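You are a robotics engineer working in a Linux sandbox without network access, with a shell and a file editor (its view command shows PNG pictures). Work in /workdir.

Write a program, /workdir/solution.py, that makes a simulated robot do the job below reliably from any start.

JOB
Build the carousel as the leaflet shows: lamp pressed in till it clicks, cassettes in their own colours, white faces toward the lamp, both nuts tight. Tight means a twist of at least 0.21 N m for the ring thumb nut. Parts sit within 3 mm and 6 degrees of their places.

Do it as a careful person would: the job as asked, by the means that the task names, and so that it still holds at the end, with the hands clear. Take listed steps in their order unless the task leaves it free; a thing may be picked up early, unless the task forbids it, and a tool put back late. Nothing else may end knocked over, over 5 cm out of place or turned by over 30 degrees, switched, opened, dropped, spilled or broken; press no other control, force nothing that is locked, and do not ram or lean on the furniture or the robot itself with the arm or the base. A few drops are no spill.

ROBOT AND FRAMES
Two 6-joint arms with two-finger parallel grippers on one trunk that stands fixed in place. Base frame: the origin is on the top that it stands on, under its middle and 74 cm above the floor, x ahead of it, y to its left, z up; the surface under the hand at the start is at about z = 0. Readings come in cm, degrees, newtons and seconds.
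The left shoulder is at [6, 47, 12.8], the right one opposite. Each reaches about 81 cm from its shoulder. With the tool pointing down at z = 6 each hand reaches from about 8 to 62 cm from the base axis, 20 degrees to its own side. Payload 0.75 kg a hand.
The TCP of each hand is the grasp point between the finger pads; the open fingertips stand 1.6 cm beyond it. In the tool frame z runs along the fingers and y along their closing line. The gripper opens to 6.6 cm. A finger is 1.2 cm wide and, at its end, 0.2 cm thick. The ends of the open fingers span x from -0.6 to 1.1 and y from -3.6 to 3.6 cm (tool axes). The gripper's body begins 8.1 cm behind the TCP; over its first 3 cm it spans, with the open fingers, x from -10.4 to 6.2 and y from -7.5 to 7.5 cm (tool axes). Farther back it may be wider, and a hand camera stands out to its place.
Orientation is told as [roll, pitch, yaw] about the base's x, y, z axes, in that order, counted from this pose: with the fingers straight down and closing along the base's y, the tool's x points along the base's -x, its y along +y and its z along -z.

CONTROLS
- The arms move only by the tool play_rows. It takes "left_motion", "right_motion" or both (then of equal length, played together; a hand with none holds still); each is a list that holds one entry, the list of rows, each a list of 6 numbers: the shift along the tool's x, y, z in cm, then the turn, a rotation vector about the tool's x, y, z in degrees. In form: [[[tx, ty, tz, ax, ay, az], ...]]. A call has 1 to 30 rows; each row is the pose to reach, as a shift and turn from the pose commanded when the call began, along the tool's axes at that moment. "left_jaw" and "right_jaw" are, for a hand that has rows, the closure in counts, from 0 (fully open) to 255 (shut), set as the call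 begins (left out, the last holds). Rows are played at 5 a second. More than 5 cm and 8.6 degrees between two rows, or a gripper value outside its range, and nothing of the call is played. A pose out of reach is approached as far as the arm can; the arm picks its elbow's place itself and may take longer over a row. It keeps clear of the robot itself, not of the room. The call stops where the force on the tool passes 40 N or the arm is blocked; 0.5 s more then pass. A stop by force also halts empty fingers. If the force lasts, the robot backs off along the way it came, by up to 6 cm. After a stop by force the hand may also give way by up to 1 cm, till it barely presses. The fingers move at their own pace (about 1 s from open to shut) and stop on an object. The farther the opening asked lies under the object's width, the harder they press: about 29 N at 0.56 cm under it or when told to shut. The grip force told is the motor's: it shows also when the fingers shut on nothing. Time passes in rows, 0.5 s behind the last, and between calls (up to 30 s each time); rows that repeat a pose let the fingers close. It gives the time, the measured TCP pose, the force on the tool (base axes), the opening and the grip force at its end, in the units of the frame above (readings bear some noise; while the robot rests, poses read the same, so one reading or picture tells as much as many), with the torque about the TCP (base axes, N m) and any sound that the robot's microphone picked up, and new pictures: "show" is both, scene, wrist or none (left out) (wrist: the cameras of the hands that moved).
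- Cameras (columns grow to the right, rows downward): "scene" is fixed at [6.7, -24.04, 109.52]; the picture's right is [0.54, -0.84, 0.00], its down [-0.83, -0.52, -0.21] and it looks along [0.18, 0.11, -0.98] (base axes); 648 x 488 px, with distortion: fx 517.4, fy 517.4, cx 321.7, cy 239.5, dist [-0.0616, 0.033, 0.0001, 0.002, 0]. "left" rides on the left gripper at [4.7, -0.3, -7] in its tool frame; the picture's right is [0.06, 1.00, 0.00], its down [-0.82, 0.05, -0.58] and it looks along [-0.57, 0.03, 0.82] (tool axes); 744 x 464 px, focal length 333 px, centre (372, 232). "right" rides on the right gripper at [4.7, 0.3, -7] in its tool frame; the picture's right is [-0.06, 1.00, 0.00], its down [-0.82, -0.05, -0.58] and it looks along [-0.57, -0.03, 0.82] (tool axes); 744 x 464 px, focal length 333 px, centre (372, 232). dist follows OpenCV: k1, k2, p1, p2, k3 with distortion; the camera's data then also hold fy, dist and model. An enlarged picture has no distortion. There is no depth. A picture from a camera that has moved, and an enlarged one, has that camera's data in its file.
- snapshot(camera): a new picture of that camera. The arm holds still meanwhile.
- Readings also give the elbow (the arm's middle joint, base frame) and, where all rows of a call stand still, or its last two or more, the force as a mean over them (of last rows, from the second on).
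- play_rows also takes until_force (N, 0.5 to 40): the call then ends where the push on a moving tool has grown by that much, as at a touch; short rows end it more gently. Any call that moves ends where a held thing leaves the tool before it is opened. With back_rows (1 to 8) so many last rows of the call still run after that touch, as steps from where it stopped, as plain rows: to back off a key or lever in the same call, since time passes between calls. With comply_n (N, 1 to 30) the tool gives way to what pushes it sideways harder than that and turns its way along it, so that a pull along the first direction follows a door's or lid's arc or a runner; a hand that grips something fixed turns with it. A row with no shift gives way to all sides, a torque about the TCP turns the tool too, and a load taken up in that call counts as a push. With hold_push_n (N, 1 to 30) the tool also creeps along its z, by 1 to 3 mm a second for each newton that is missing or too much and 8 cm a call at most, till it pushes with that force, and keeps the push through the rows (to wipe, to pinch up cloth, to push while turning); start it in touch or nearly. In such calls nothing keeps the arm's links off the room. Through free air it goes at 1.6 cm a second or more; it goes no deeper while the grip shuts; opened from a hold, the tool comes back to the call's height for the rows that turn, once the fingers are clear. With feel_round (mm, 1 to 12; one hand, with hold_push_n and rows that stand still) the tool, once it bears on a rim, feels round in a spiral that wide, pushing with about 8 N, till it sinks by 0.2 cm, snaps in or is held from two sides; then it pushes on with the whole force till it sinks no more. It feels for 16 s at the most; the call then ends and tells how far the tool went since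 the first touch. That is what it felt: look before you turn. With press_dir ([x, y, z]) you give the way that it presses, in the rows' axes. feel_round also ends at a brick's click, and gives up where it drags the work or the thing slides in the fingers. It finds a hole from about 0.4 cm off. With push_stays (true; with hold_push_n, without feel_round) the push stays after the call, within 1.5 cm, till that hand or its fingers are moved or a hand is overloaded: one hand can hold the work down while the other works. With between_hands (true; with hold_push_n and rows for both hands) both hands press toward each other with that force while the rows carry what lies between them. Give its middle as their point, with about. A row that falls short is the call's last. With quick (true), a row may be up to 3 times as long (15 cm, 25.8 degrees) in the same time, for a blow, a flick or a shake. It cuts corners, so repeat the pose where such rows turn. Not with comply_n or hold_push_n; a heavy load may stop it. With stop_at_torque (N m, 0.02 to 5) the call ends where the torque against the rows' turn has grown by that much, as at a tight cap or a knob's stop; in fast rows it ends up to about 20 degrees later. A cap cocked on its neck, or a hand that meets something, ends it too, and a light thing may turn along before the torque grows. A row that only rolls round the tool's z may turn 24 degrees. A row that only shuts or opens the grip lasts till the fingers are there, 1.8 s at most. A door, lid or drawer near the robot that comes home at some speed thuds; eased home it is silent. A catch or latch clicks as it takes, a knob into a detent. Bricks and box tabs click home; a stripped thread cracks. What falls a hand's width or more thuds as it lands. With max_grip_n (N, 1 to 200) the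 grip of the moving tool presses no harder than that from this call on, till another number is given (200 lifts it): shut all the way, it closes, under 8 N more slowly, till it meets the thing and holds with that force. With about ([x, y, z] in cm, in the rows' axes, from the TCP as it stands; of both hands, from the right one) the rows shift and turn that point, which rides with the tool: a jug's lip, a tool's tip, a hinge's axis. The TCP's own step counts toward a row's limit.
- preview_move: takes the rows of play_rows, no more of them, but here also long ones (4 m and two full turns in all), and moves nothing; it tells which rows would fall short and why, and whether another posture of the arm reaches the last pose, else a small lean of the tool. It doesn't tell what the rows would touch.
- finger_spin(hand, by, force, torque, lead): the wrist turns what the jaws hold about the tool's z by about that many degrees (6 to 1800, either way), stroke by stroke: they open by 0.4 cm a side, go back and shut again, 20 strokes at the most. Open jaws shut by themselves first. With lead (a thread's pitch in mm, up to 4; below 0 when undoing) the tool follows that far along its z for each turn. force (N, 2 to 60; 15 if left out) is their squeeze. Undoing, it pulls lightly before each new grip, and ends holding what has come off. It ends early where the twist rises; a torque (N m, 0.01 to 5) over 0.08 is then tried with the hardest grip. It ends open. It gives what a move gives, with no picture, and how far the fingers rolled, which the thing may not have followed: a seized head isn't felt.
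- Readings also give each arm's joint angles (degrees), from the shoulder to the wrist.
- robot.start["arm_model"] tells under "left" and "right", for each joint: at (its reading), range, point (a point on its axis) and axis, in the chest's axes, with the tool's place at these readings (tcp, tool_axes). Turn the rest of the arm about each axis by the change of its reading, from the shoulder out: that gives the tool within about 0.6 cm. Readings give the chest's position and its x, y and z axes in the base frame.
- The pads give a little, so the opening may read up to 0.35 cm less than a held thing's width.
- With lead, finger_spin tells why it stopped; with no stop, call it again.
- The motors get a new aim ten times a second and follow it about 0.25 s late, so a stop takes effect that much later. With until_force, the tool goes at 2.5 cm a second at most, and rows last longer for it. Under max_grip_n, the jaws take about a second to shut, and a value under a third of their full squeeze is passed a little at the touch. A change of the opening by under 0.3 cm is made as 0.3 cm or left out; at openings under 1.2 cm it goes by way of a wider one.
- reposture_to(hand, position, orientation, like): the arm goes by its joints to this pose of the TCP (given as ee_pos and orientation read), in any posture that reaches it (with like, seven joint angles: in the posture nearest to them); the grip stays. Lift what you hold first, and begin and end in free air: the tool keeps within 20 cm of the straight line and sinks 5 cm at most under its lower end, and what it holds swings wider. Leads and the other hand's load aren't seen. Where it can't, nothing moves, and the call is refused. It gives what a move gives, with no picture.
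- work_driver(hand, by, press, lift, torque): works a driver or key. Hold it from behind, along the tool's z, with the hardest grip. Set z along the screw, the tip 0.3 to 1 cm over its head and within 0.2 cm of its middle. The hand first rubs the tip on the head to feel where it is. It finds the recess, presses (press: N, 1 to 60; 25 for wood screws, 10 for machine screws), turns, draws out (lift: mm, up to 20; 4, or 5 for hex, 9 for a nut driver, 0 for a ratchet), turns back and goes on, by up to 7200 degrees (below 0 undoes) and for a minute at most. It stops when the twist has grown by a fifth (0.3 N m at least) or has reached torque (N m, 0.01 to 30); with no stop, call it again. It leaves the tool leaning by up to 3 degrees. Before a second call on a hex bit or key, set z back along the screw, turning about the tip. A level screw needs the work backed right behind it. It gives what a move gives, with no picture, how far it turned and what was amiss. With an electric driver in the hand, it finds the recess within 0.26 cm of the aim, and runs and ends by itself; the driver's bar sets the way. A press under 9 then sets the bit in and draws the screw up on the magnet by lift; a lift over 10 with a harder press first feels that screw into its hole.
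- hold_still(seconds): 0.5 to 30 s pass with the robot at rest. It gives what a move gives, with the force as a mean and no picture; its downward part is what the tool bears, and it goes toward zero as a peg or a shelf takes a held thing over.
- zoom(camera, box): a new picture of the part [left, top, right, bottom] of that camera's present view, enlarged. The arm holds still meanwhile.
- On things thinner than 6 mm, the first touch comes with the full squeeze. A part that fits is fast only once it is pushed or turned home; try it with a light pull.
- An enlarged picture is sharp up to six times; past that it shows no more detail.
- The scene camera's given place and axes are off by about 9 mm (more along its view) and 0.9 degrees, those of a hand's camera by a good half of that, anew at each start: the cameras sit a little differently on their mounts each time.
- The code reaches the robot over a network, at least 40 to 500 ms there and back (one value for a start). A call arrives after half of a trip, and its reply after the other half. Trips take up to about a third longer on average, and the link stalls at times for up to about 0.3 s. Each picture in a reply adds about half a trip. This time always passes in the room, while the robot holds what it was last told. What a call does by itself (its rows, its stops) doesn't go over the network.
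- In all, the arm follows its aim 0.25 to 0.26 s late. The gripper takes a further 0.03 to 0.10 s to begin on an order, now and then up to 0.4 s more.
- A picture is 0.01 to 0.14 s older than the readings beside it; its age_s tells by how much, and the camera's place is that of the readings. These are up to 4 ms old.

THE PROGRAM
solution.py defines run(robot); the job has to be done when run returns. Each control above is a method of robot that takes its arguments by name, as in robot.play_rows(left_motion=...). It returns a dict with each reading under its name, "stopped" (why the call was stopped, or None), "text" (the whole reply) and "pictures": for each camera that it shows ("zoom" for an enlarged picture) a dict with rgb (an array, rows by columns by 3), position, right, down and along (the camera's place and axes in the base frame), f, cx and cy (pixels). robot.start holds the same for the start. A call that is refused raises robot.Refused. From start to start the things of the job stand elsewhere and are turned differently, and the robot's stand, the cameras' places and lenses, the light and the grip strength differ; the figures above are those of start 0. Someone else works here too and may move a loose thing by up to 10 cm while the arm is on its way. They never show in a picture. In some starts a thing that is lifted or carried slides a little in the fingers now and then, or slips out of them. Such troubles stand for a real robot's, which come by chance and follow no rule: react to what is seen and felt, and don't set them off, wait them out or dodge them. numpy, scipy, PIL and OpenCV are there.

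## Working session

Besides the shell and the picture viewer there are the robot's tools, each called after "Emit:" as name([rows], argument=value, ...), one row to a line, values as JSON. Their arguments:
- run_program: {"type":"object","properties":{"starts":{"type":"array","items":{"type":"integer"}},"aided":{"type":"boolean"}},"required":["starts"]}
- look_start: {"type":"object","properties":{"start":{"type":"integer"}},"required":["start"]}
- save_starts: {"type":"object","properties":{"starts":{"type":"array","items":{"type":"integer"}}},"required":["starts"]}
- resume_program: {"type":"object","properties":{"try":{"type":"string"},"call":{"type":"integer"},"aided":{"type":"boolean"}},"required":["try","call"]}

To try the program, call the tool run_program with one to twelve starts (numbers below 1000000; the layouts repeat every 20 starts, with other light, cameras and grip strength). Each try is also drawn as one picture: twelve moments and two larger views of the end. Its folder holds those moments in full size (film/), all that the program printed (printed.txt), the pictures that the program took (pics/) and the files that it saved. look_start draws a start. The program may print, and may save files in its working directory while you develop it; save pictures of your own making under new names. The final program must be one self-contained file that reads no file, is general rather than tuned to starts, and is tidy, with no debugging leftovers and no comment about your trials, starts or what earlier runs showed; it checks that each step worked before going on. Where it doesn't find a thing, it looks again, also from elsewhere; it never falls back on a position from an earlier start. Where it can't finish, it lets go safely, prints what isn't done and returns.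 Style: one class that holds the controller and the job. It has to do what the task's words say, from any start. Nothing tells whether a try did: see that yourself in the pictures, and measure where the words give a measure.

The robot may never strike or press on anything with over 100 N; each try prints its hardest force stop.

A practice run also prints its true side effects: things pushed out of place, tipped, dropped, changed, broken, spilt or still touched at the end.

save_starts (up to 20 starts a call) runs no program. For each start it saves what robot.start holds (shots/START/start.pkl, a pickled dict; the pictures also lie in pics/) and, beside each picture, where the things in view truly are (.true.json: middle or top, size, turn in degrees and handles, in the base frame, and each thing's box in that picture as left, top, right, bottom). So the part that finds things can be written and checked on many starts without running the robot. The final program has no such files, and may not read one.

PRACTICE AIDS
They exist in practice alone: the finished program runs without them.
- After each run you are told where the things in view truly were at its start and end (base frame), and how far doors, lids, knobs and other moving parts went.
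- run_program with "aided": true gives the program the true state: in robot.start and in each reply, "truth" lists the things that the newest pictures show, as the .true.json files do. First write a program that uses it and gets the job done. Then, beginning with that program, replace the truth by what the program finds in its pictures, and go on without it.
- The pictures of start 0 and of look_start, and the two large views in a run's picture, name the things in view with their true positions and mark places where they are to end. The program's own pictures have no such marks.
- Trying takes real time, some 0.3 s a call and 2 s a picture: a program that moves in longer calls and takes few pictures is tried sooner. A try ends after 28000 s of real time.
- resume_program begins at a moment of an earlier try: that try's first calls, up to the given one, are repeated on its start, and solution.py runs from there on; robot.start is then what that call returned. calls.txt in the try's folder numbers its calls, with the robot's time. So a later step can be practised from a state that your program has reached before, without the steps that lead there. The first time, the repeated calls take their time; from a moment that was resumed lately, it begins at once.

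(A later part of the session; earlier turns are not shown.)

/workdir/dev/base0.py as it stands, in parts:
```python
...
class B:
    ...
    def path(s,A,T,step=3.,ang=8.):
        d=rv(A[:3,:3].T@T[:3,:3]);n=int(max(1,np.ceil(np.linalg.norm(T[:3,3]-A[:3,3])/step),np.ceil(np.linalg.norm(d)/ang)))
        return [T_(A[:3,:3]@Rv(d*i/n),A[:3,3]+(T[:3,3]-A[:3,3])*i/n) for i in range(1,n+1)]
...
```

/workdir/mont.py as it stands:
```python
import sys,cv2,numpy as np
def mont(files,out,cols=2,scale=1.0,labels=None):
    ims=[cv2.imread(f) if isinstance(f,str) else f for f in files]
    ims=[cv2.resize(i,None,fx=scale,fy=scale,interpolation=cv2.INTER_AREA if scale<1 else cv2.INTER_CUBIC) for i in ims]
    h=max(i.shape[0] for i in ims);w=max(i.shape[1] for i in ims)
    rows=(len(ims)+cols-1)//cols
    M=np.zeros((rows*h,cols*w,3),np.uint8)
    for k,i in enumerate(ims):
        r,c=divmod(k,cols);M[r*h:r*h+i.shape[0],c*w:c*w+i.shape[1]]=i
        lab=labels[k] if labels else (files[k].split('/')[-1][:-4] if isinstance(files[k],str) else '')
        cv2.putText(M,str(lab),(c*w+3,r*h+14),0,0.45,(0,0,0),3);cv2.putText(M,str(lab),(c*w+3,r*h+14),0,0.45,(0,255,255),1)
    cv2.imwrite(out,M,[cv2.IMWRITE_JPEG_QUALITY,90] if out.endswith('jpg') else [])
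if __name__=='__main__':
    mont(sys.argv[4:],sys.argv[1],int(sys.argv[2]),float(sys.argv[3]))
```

View /workdir/v/e108.jpg

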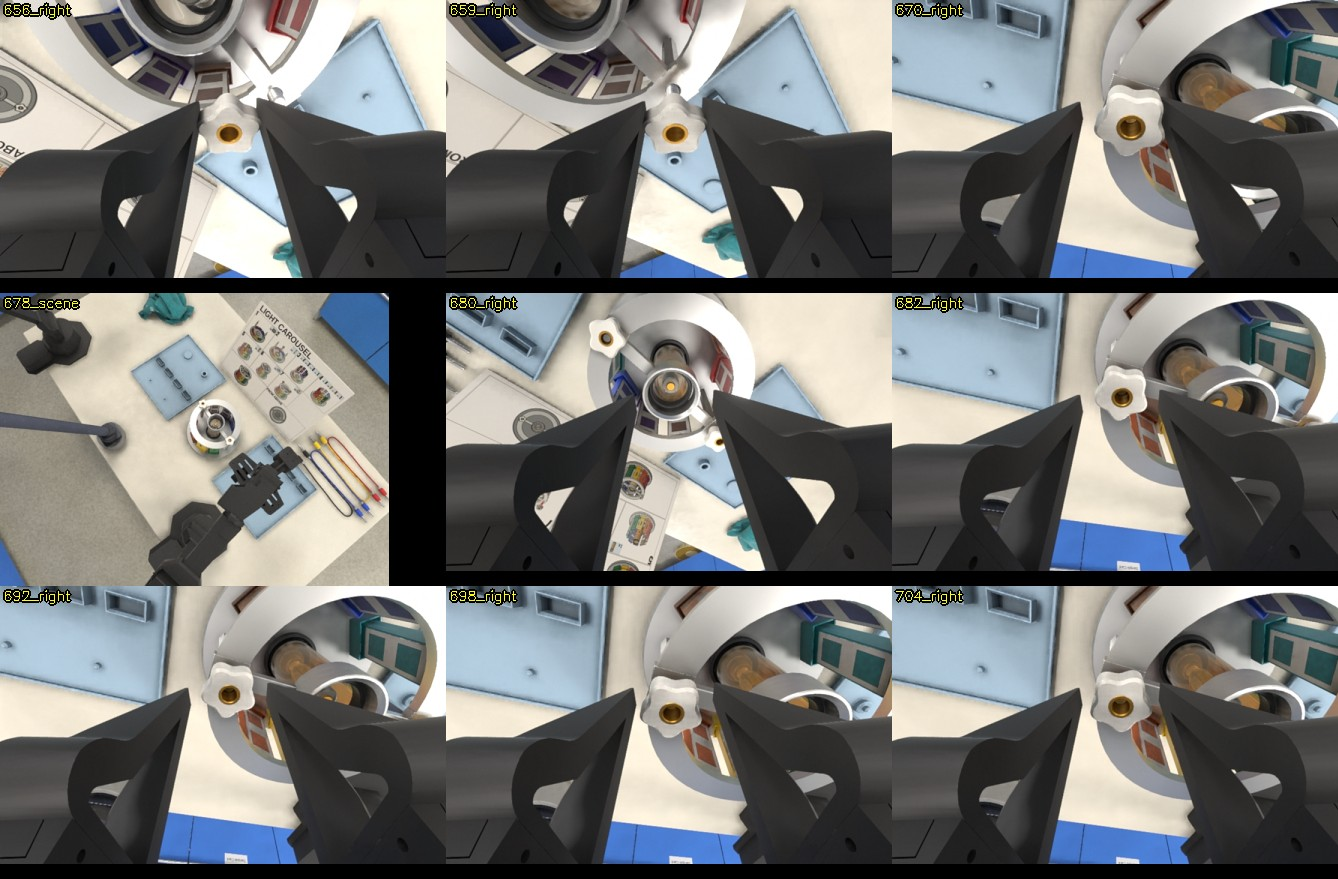

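View /workdir/v/all119.jpg

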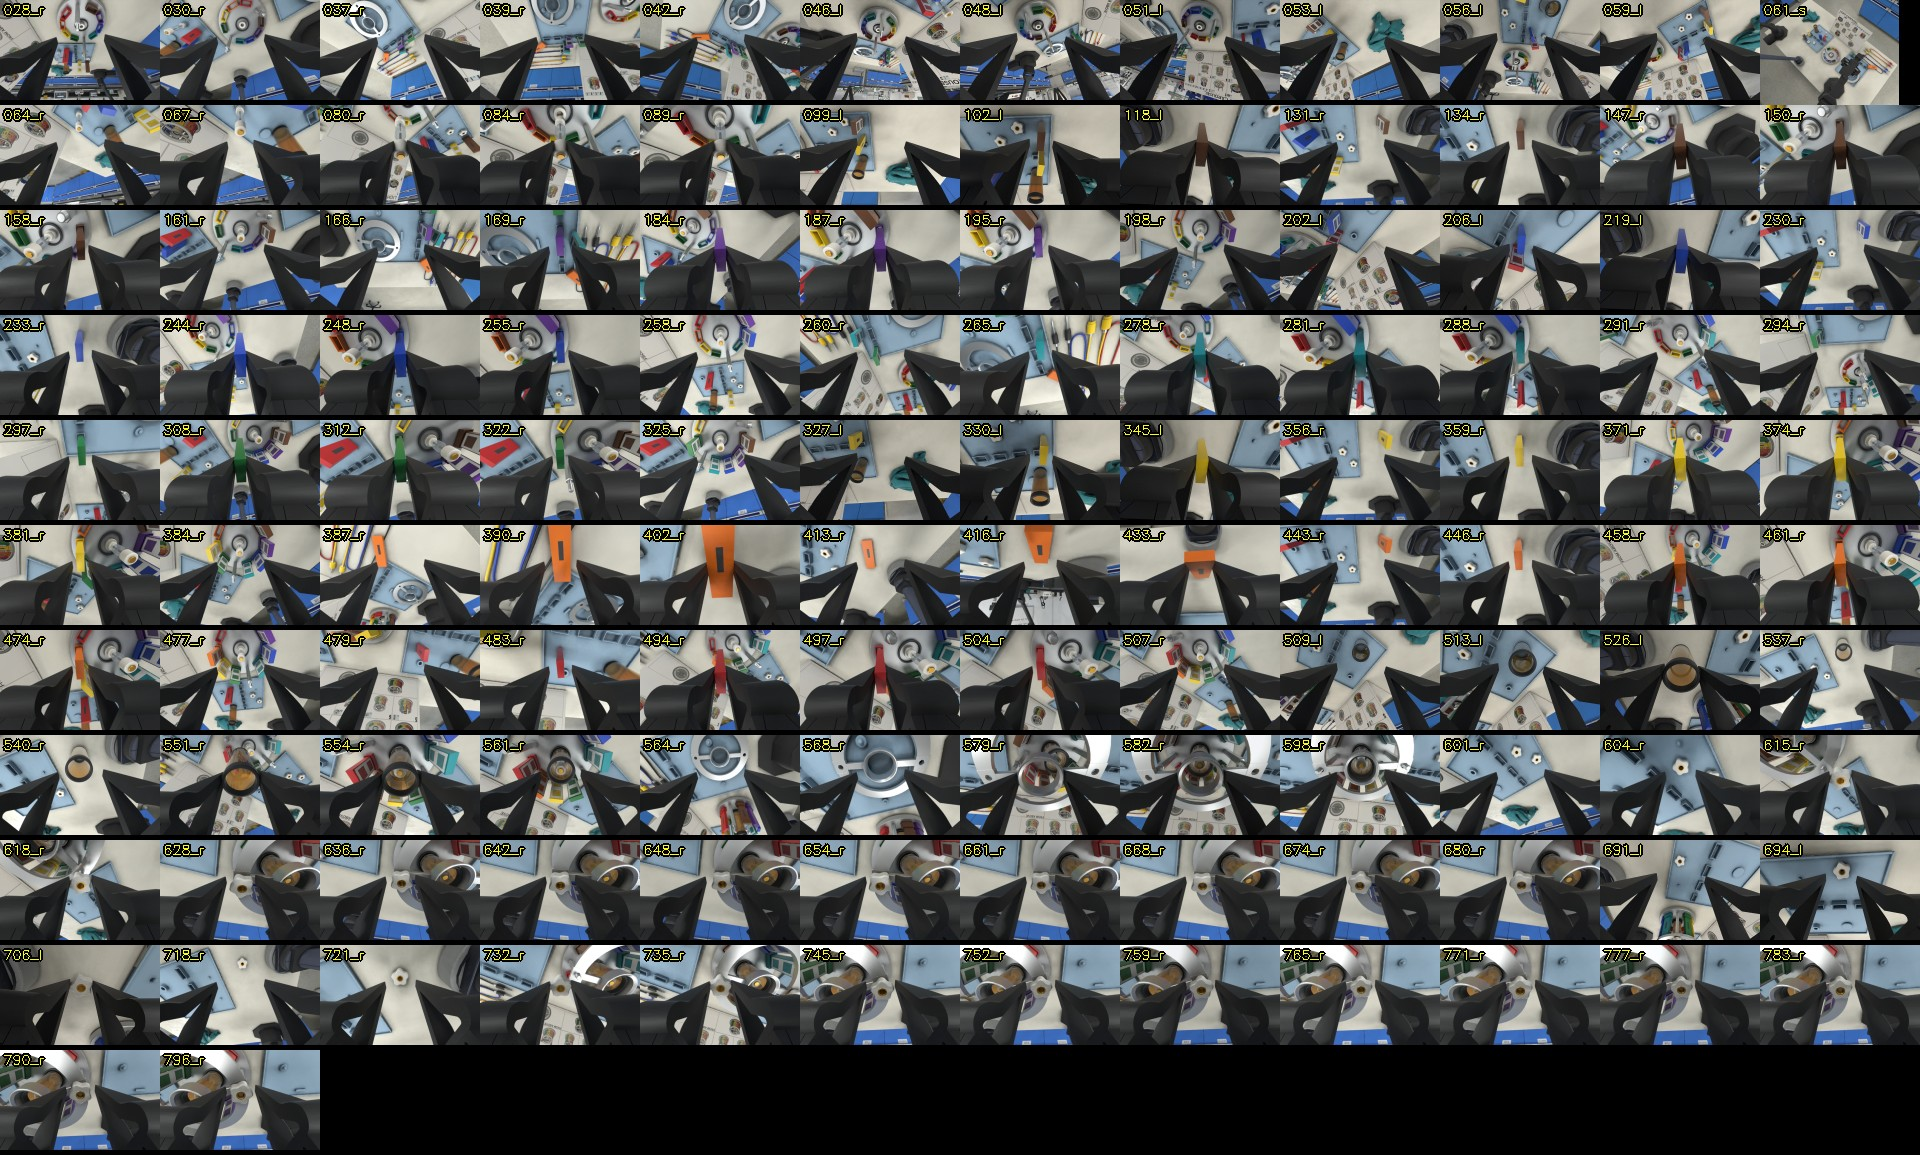

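View /workdir/v/all115.jpg

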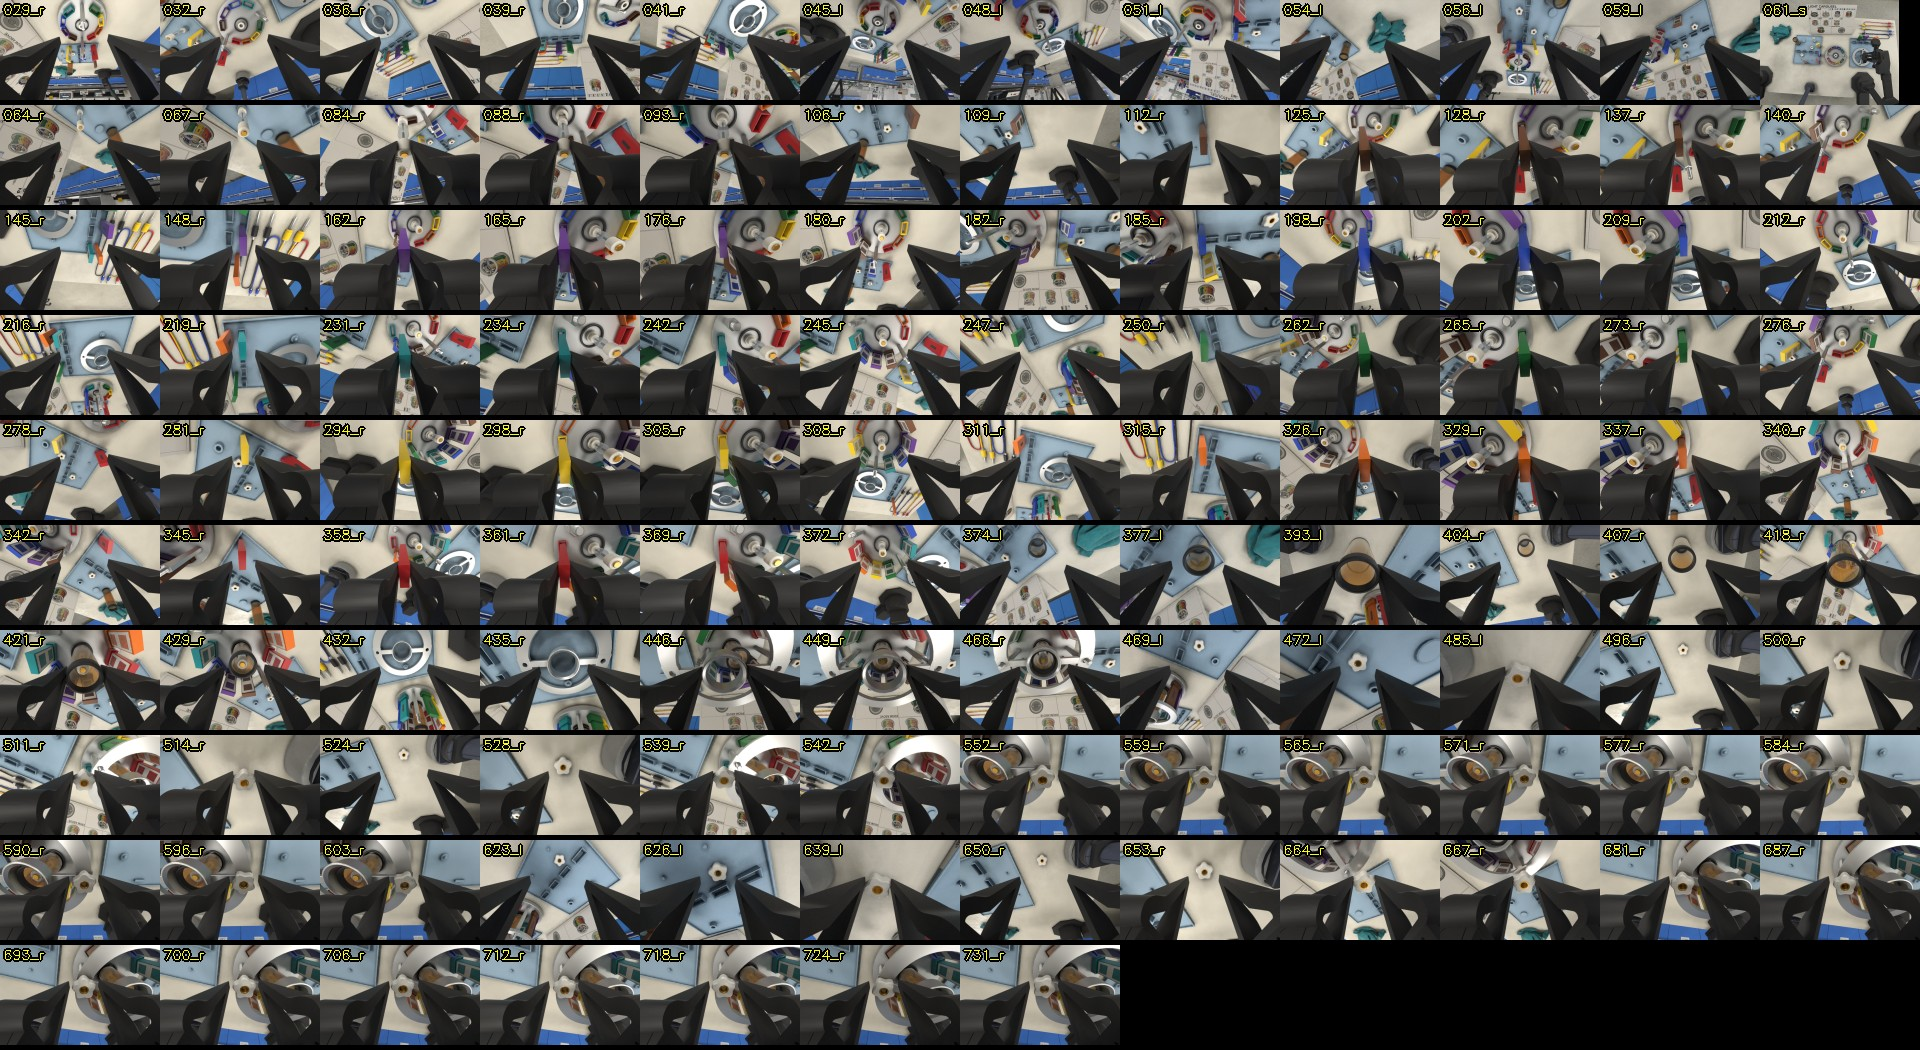

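```bash
cd /workdir; python3 - <<'E'
import glob,os
from mont import mont
for d in ['runs/058_start118','runs/059_start102','runs/059_start104','runs/058_start117','runs/059_start106','runs/058_start114']:
    fs=sorted(glob.glob(d+'/pics/*.png'))
    k=[i for i,f in enumerate(fs) if 'scene' in f][2]
    mont(fs[k+1:],'v/all%s.jpg'%d[-3:],13,0.17,[os.path.basename(f)[:5] for f in fs[k+1:]])
mont(['v/all118.jpg','v/all102.jpg'],'v/p1.jpg',1,1.0,['          118','          102'])
mont(['v/all104.jpg','v/all117.jpg'],'v/p2.jpg',1,1.0,['          104','          117'])
mont(['v/all106.jpg','v/all114.jpg'],'v/p3.jpg',1,1.0,['          106','          114'])
E
```

```text
(no output)
```

View /workdir/v/p1.jpg

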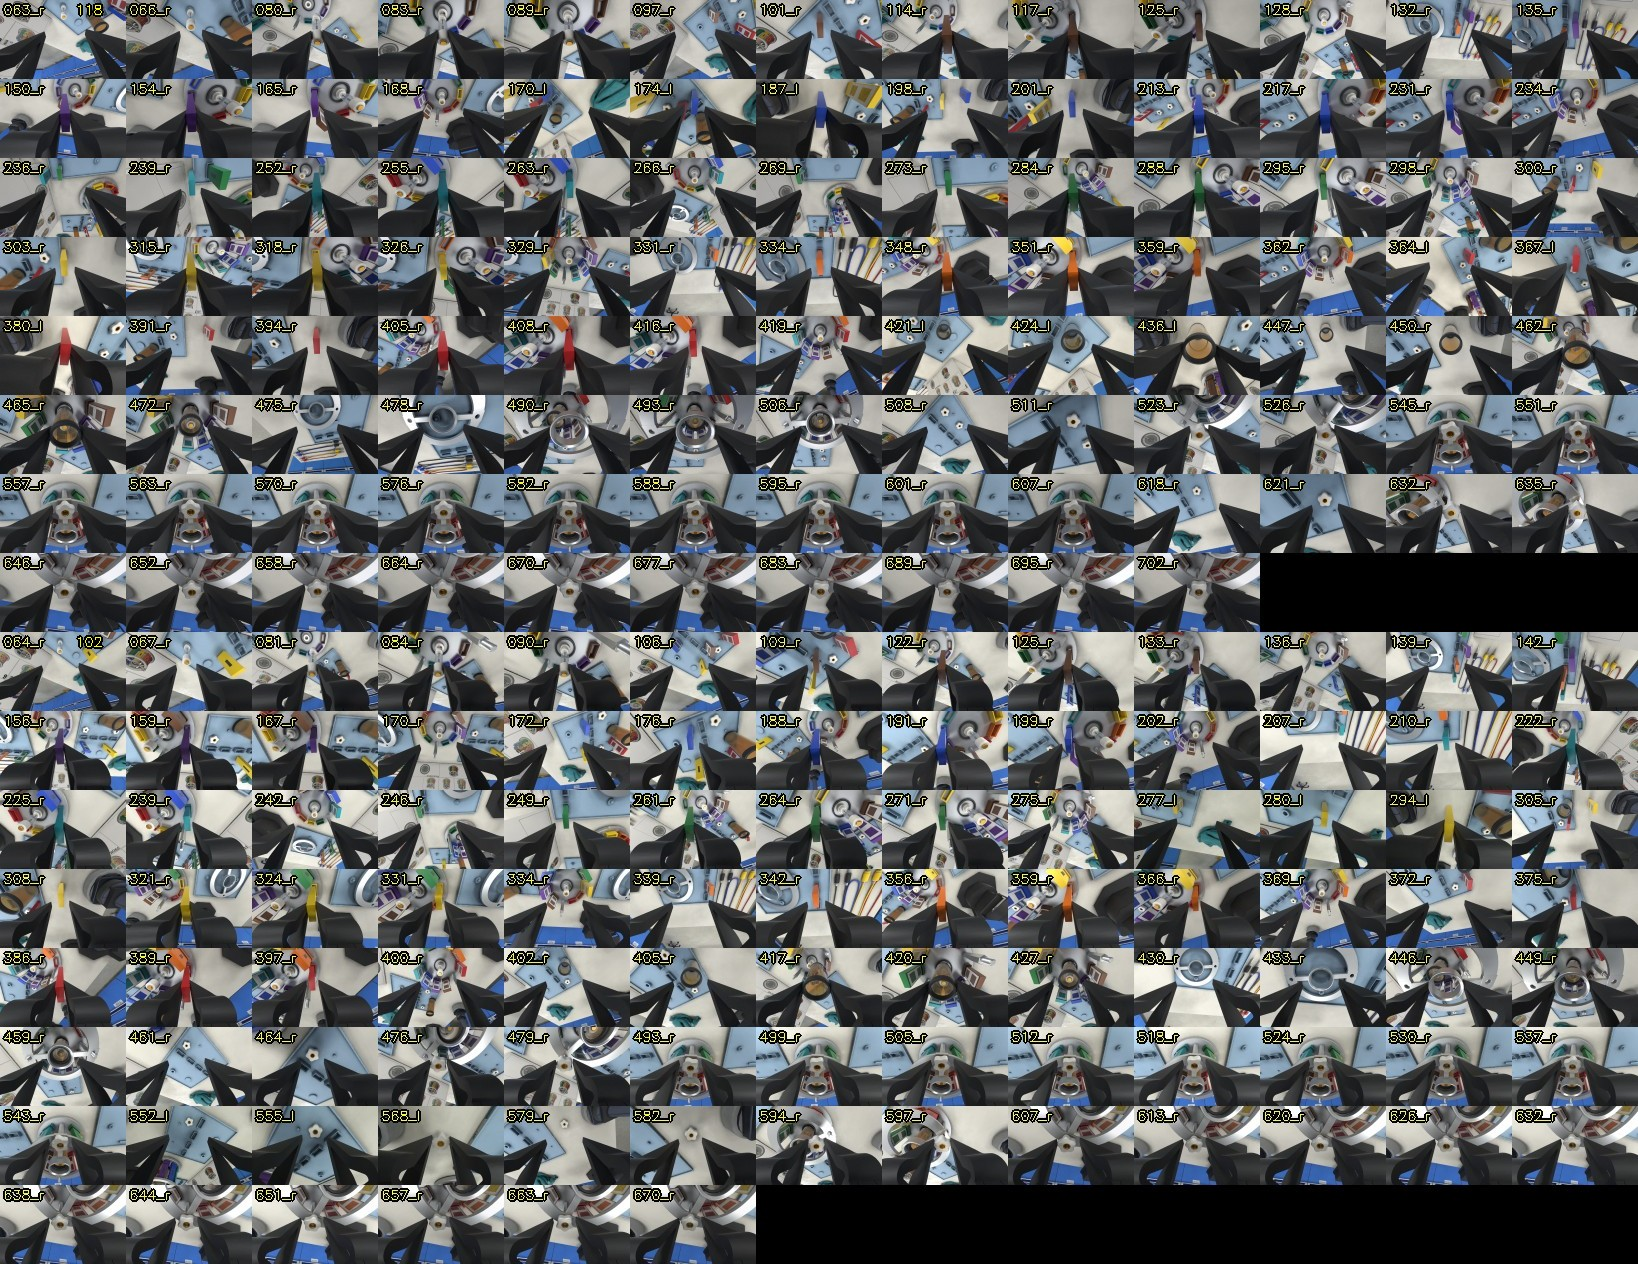

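View /workdir/v/p2.jpg

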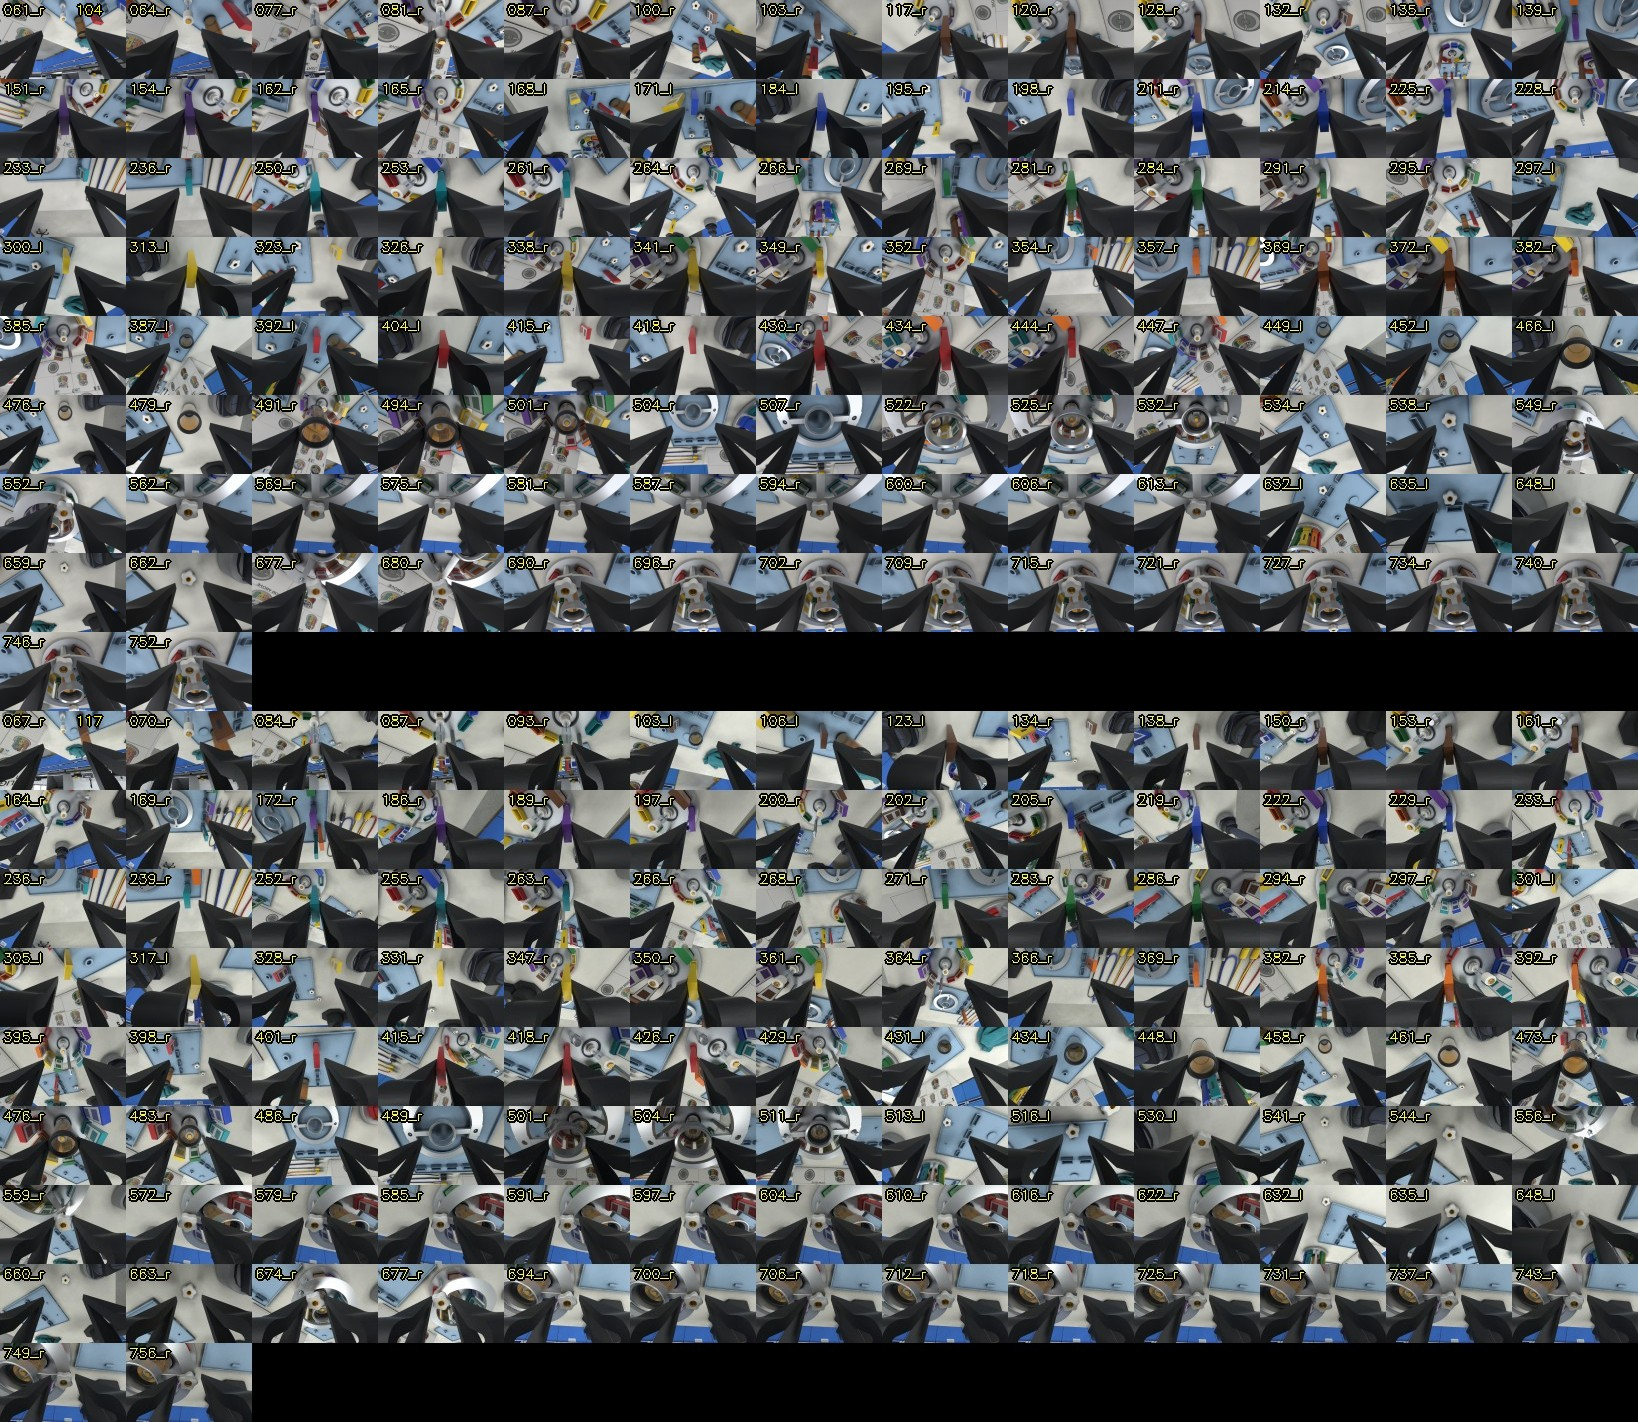

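View /workdir/v/p3.jpg

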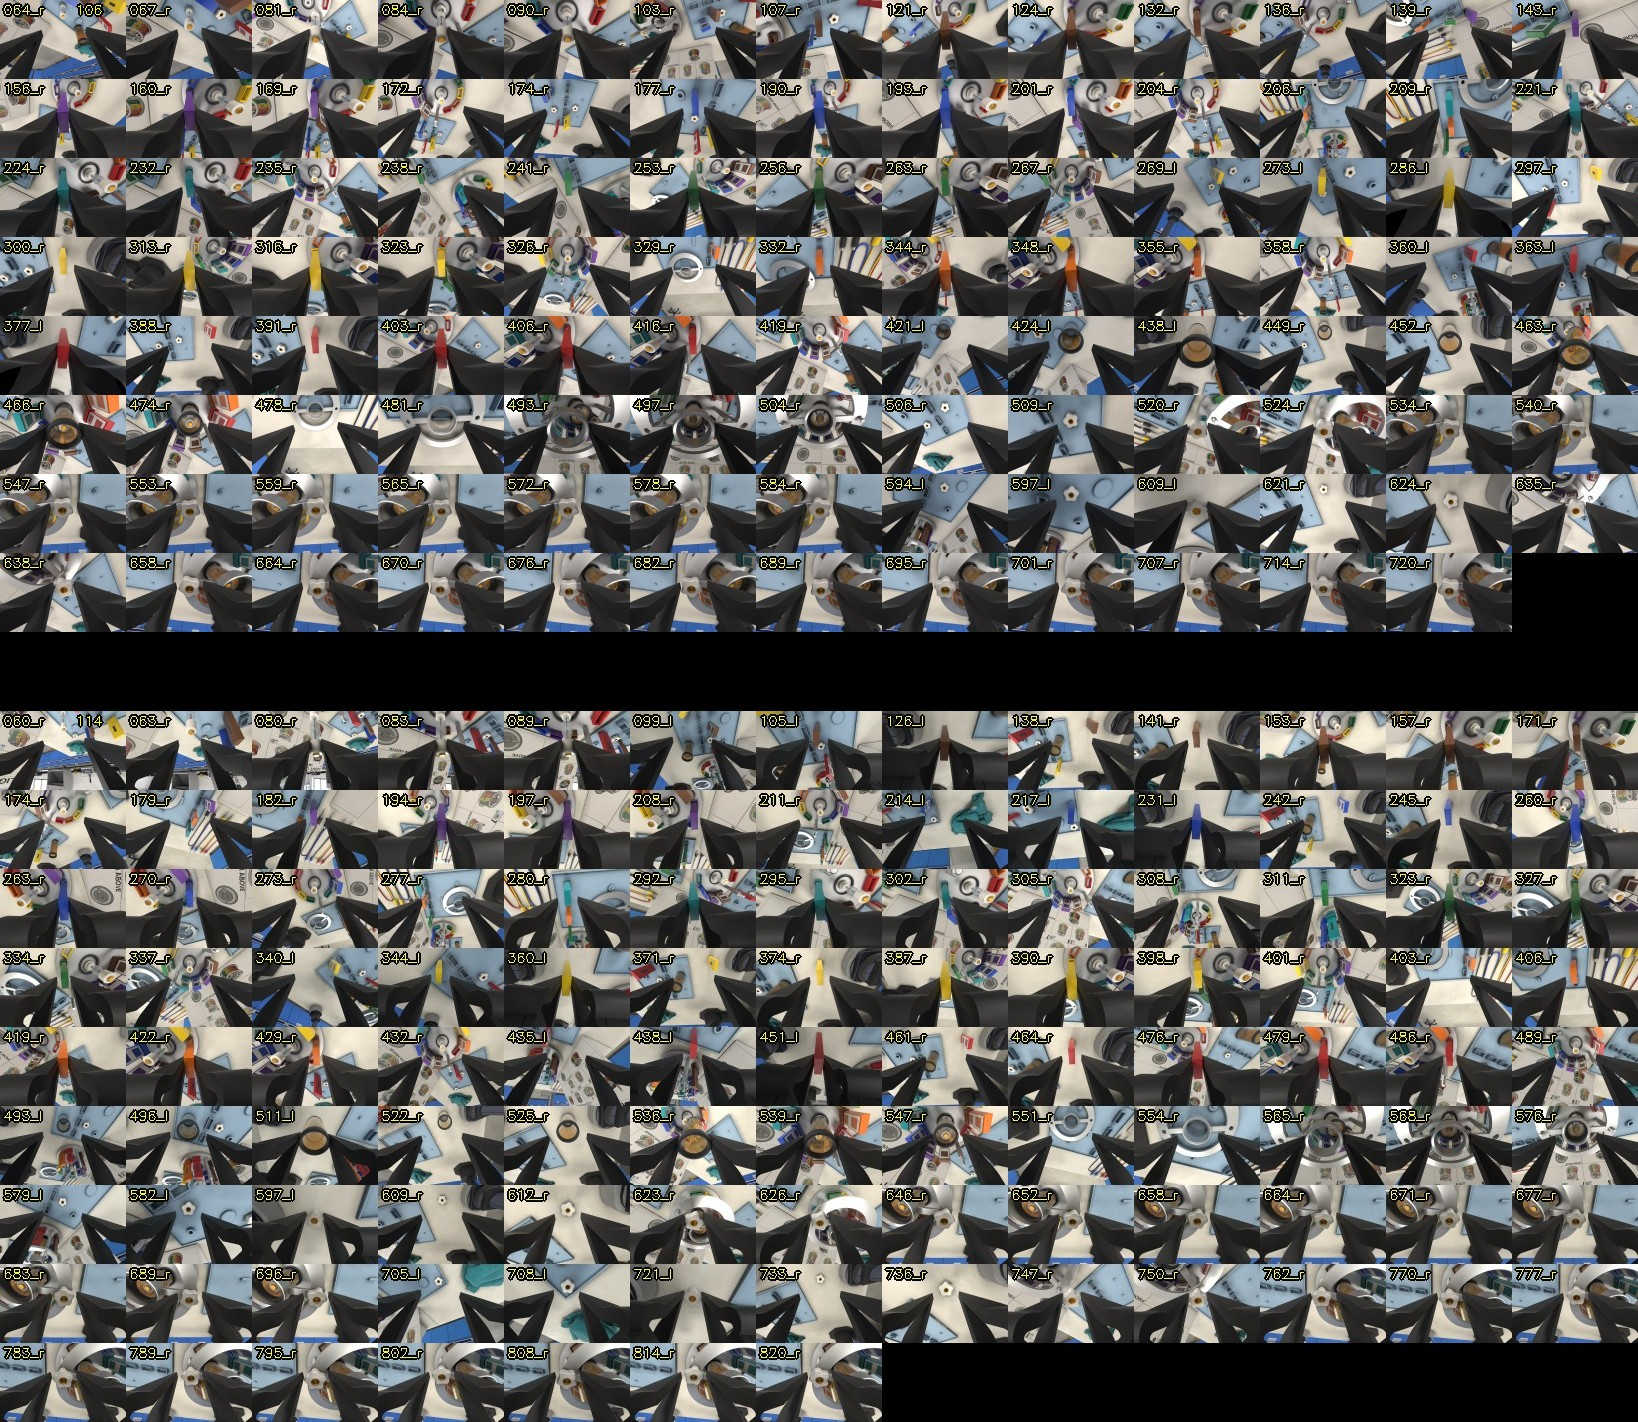

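```bash
cd /workdir; python3 - <<'E'
import cv2
from mont import mont
P='runs/058_start119/pics/'
mont([P+'000_scene.png',P+'037_right.png',P+'387_right.png'],'v/o119.jpg',3,0.85)
E
md5sum solution.py runs/058_start114/solution.py runs/059_start100/solution.py runs/060_start113/solution.py; grep -n "open(\|pickle\|truth\|imwrite" solution.py
```

```text
cb8fddc5f1e88a2ccd83e8200d1f2973  solution.py
cb8fddc5f1e88a2ccd83e8200d1f2973  runs/058_start114/solution.py
cb8fddc5f1e88a2ccd83e8200d1f2973  runs/059_start100/solution.py
cb8fddc5f1e88a2ccd83e8200d1f2973  runs/060_start113/solution.py
```

View /workdir/v/o119.jpg

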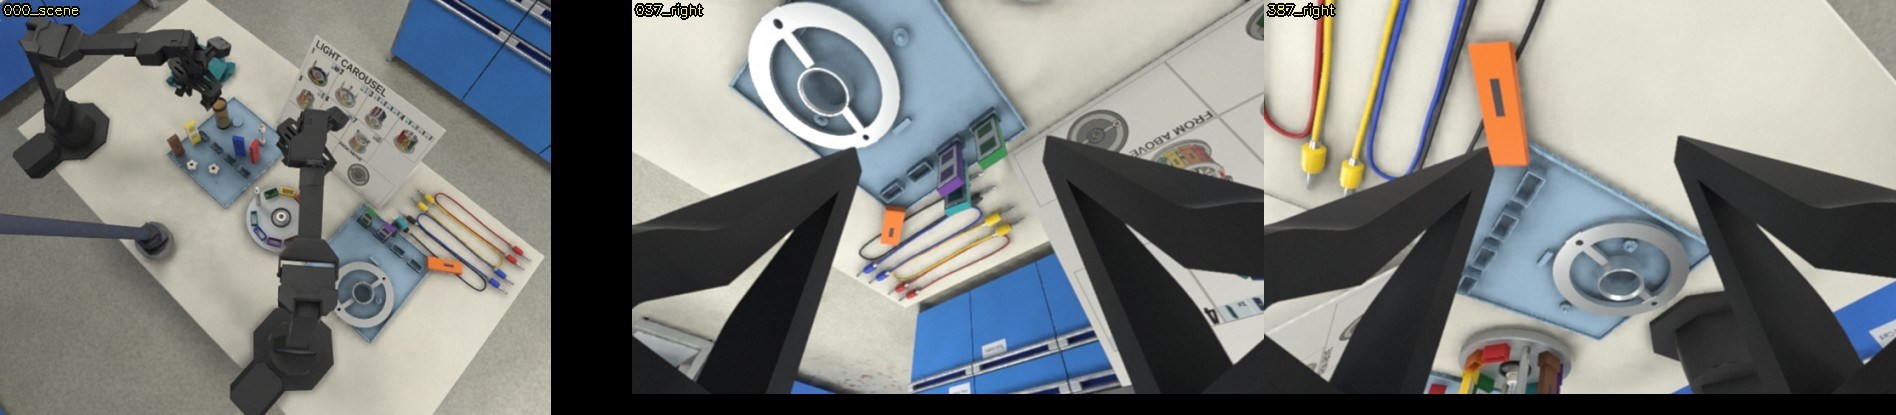

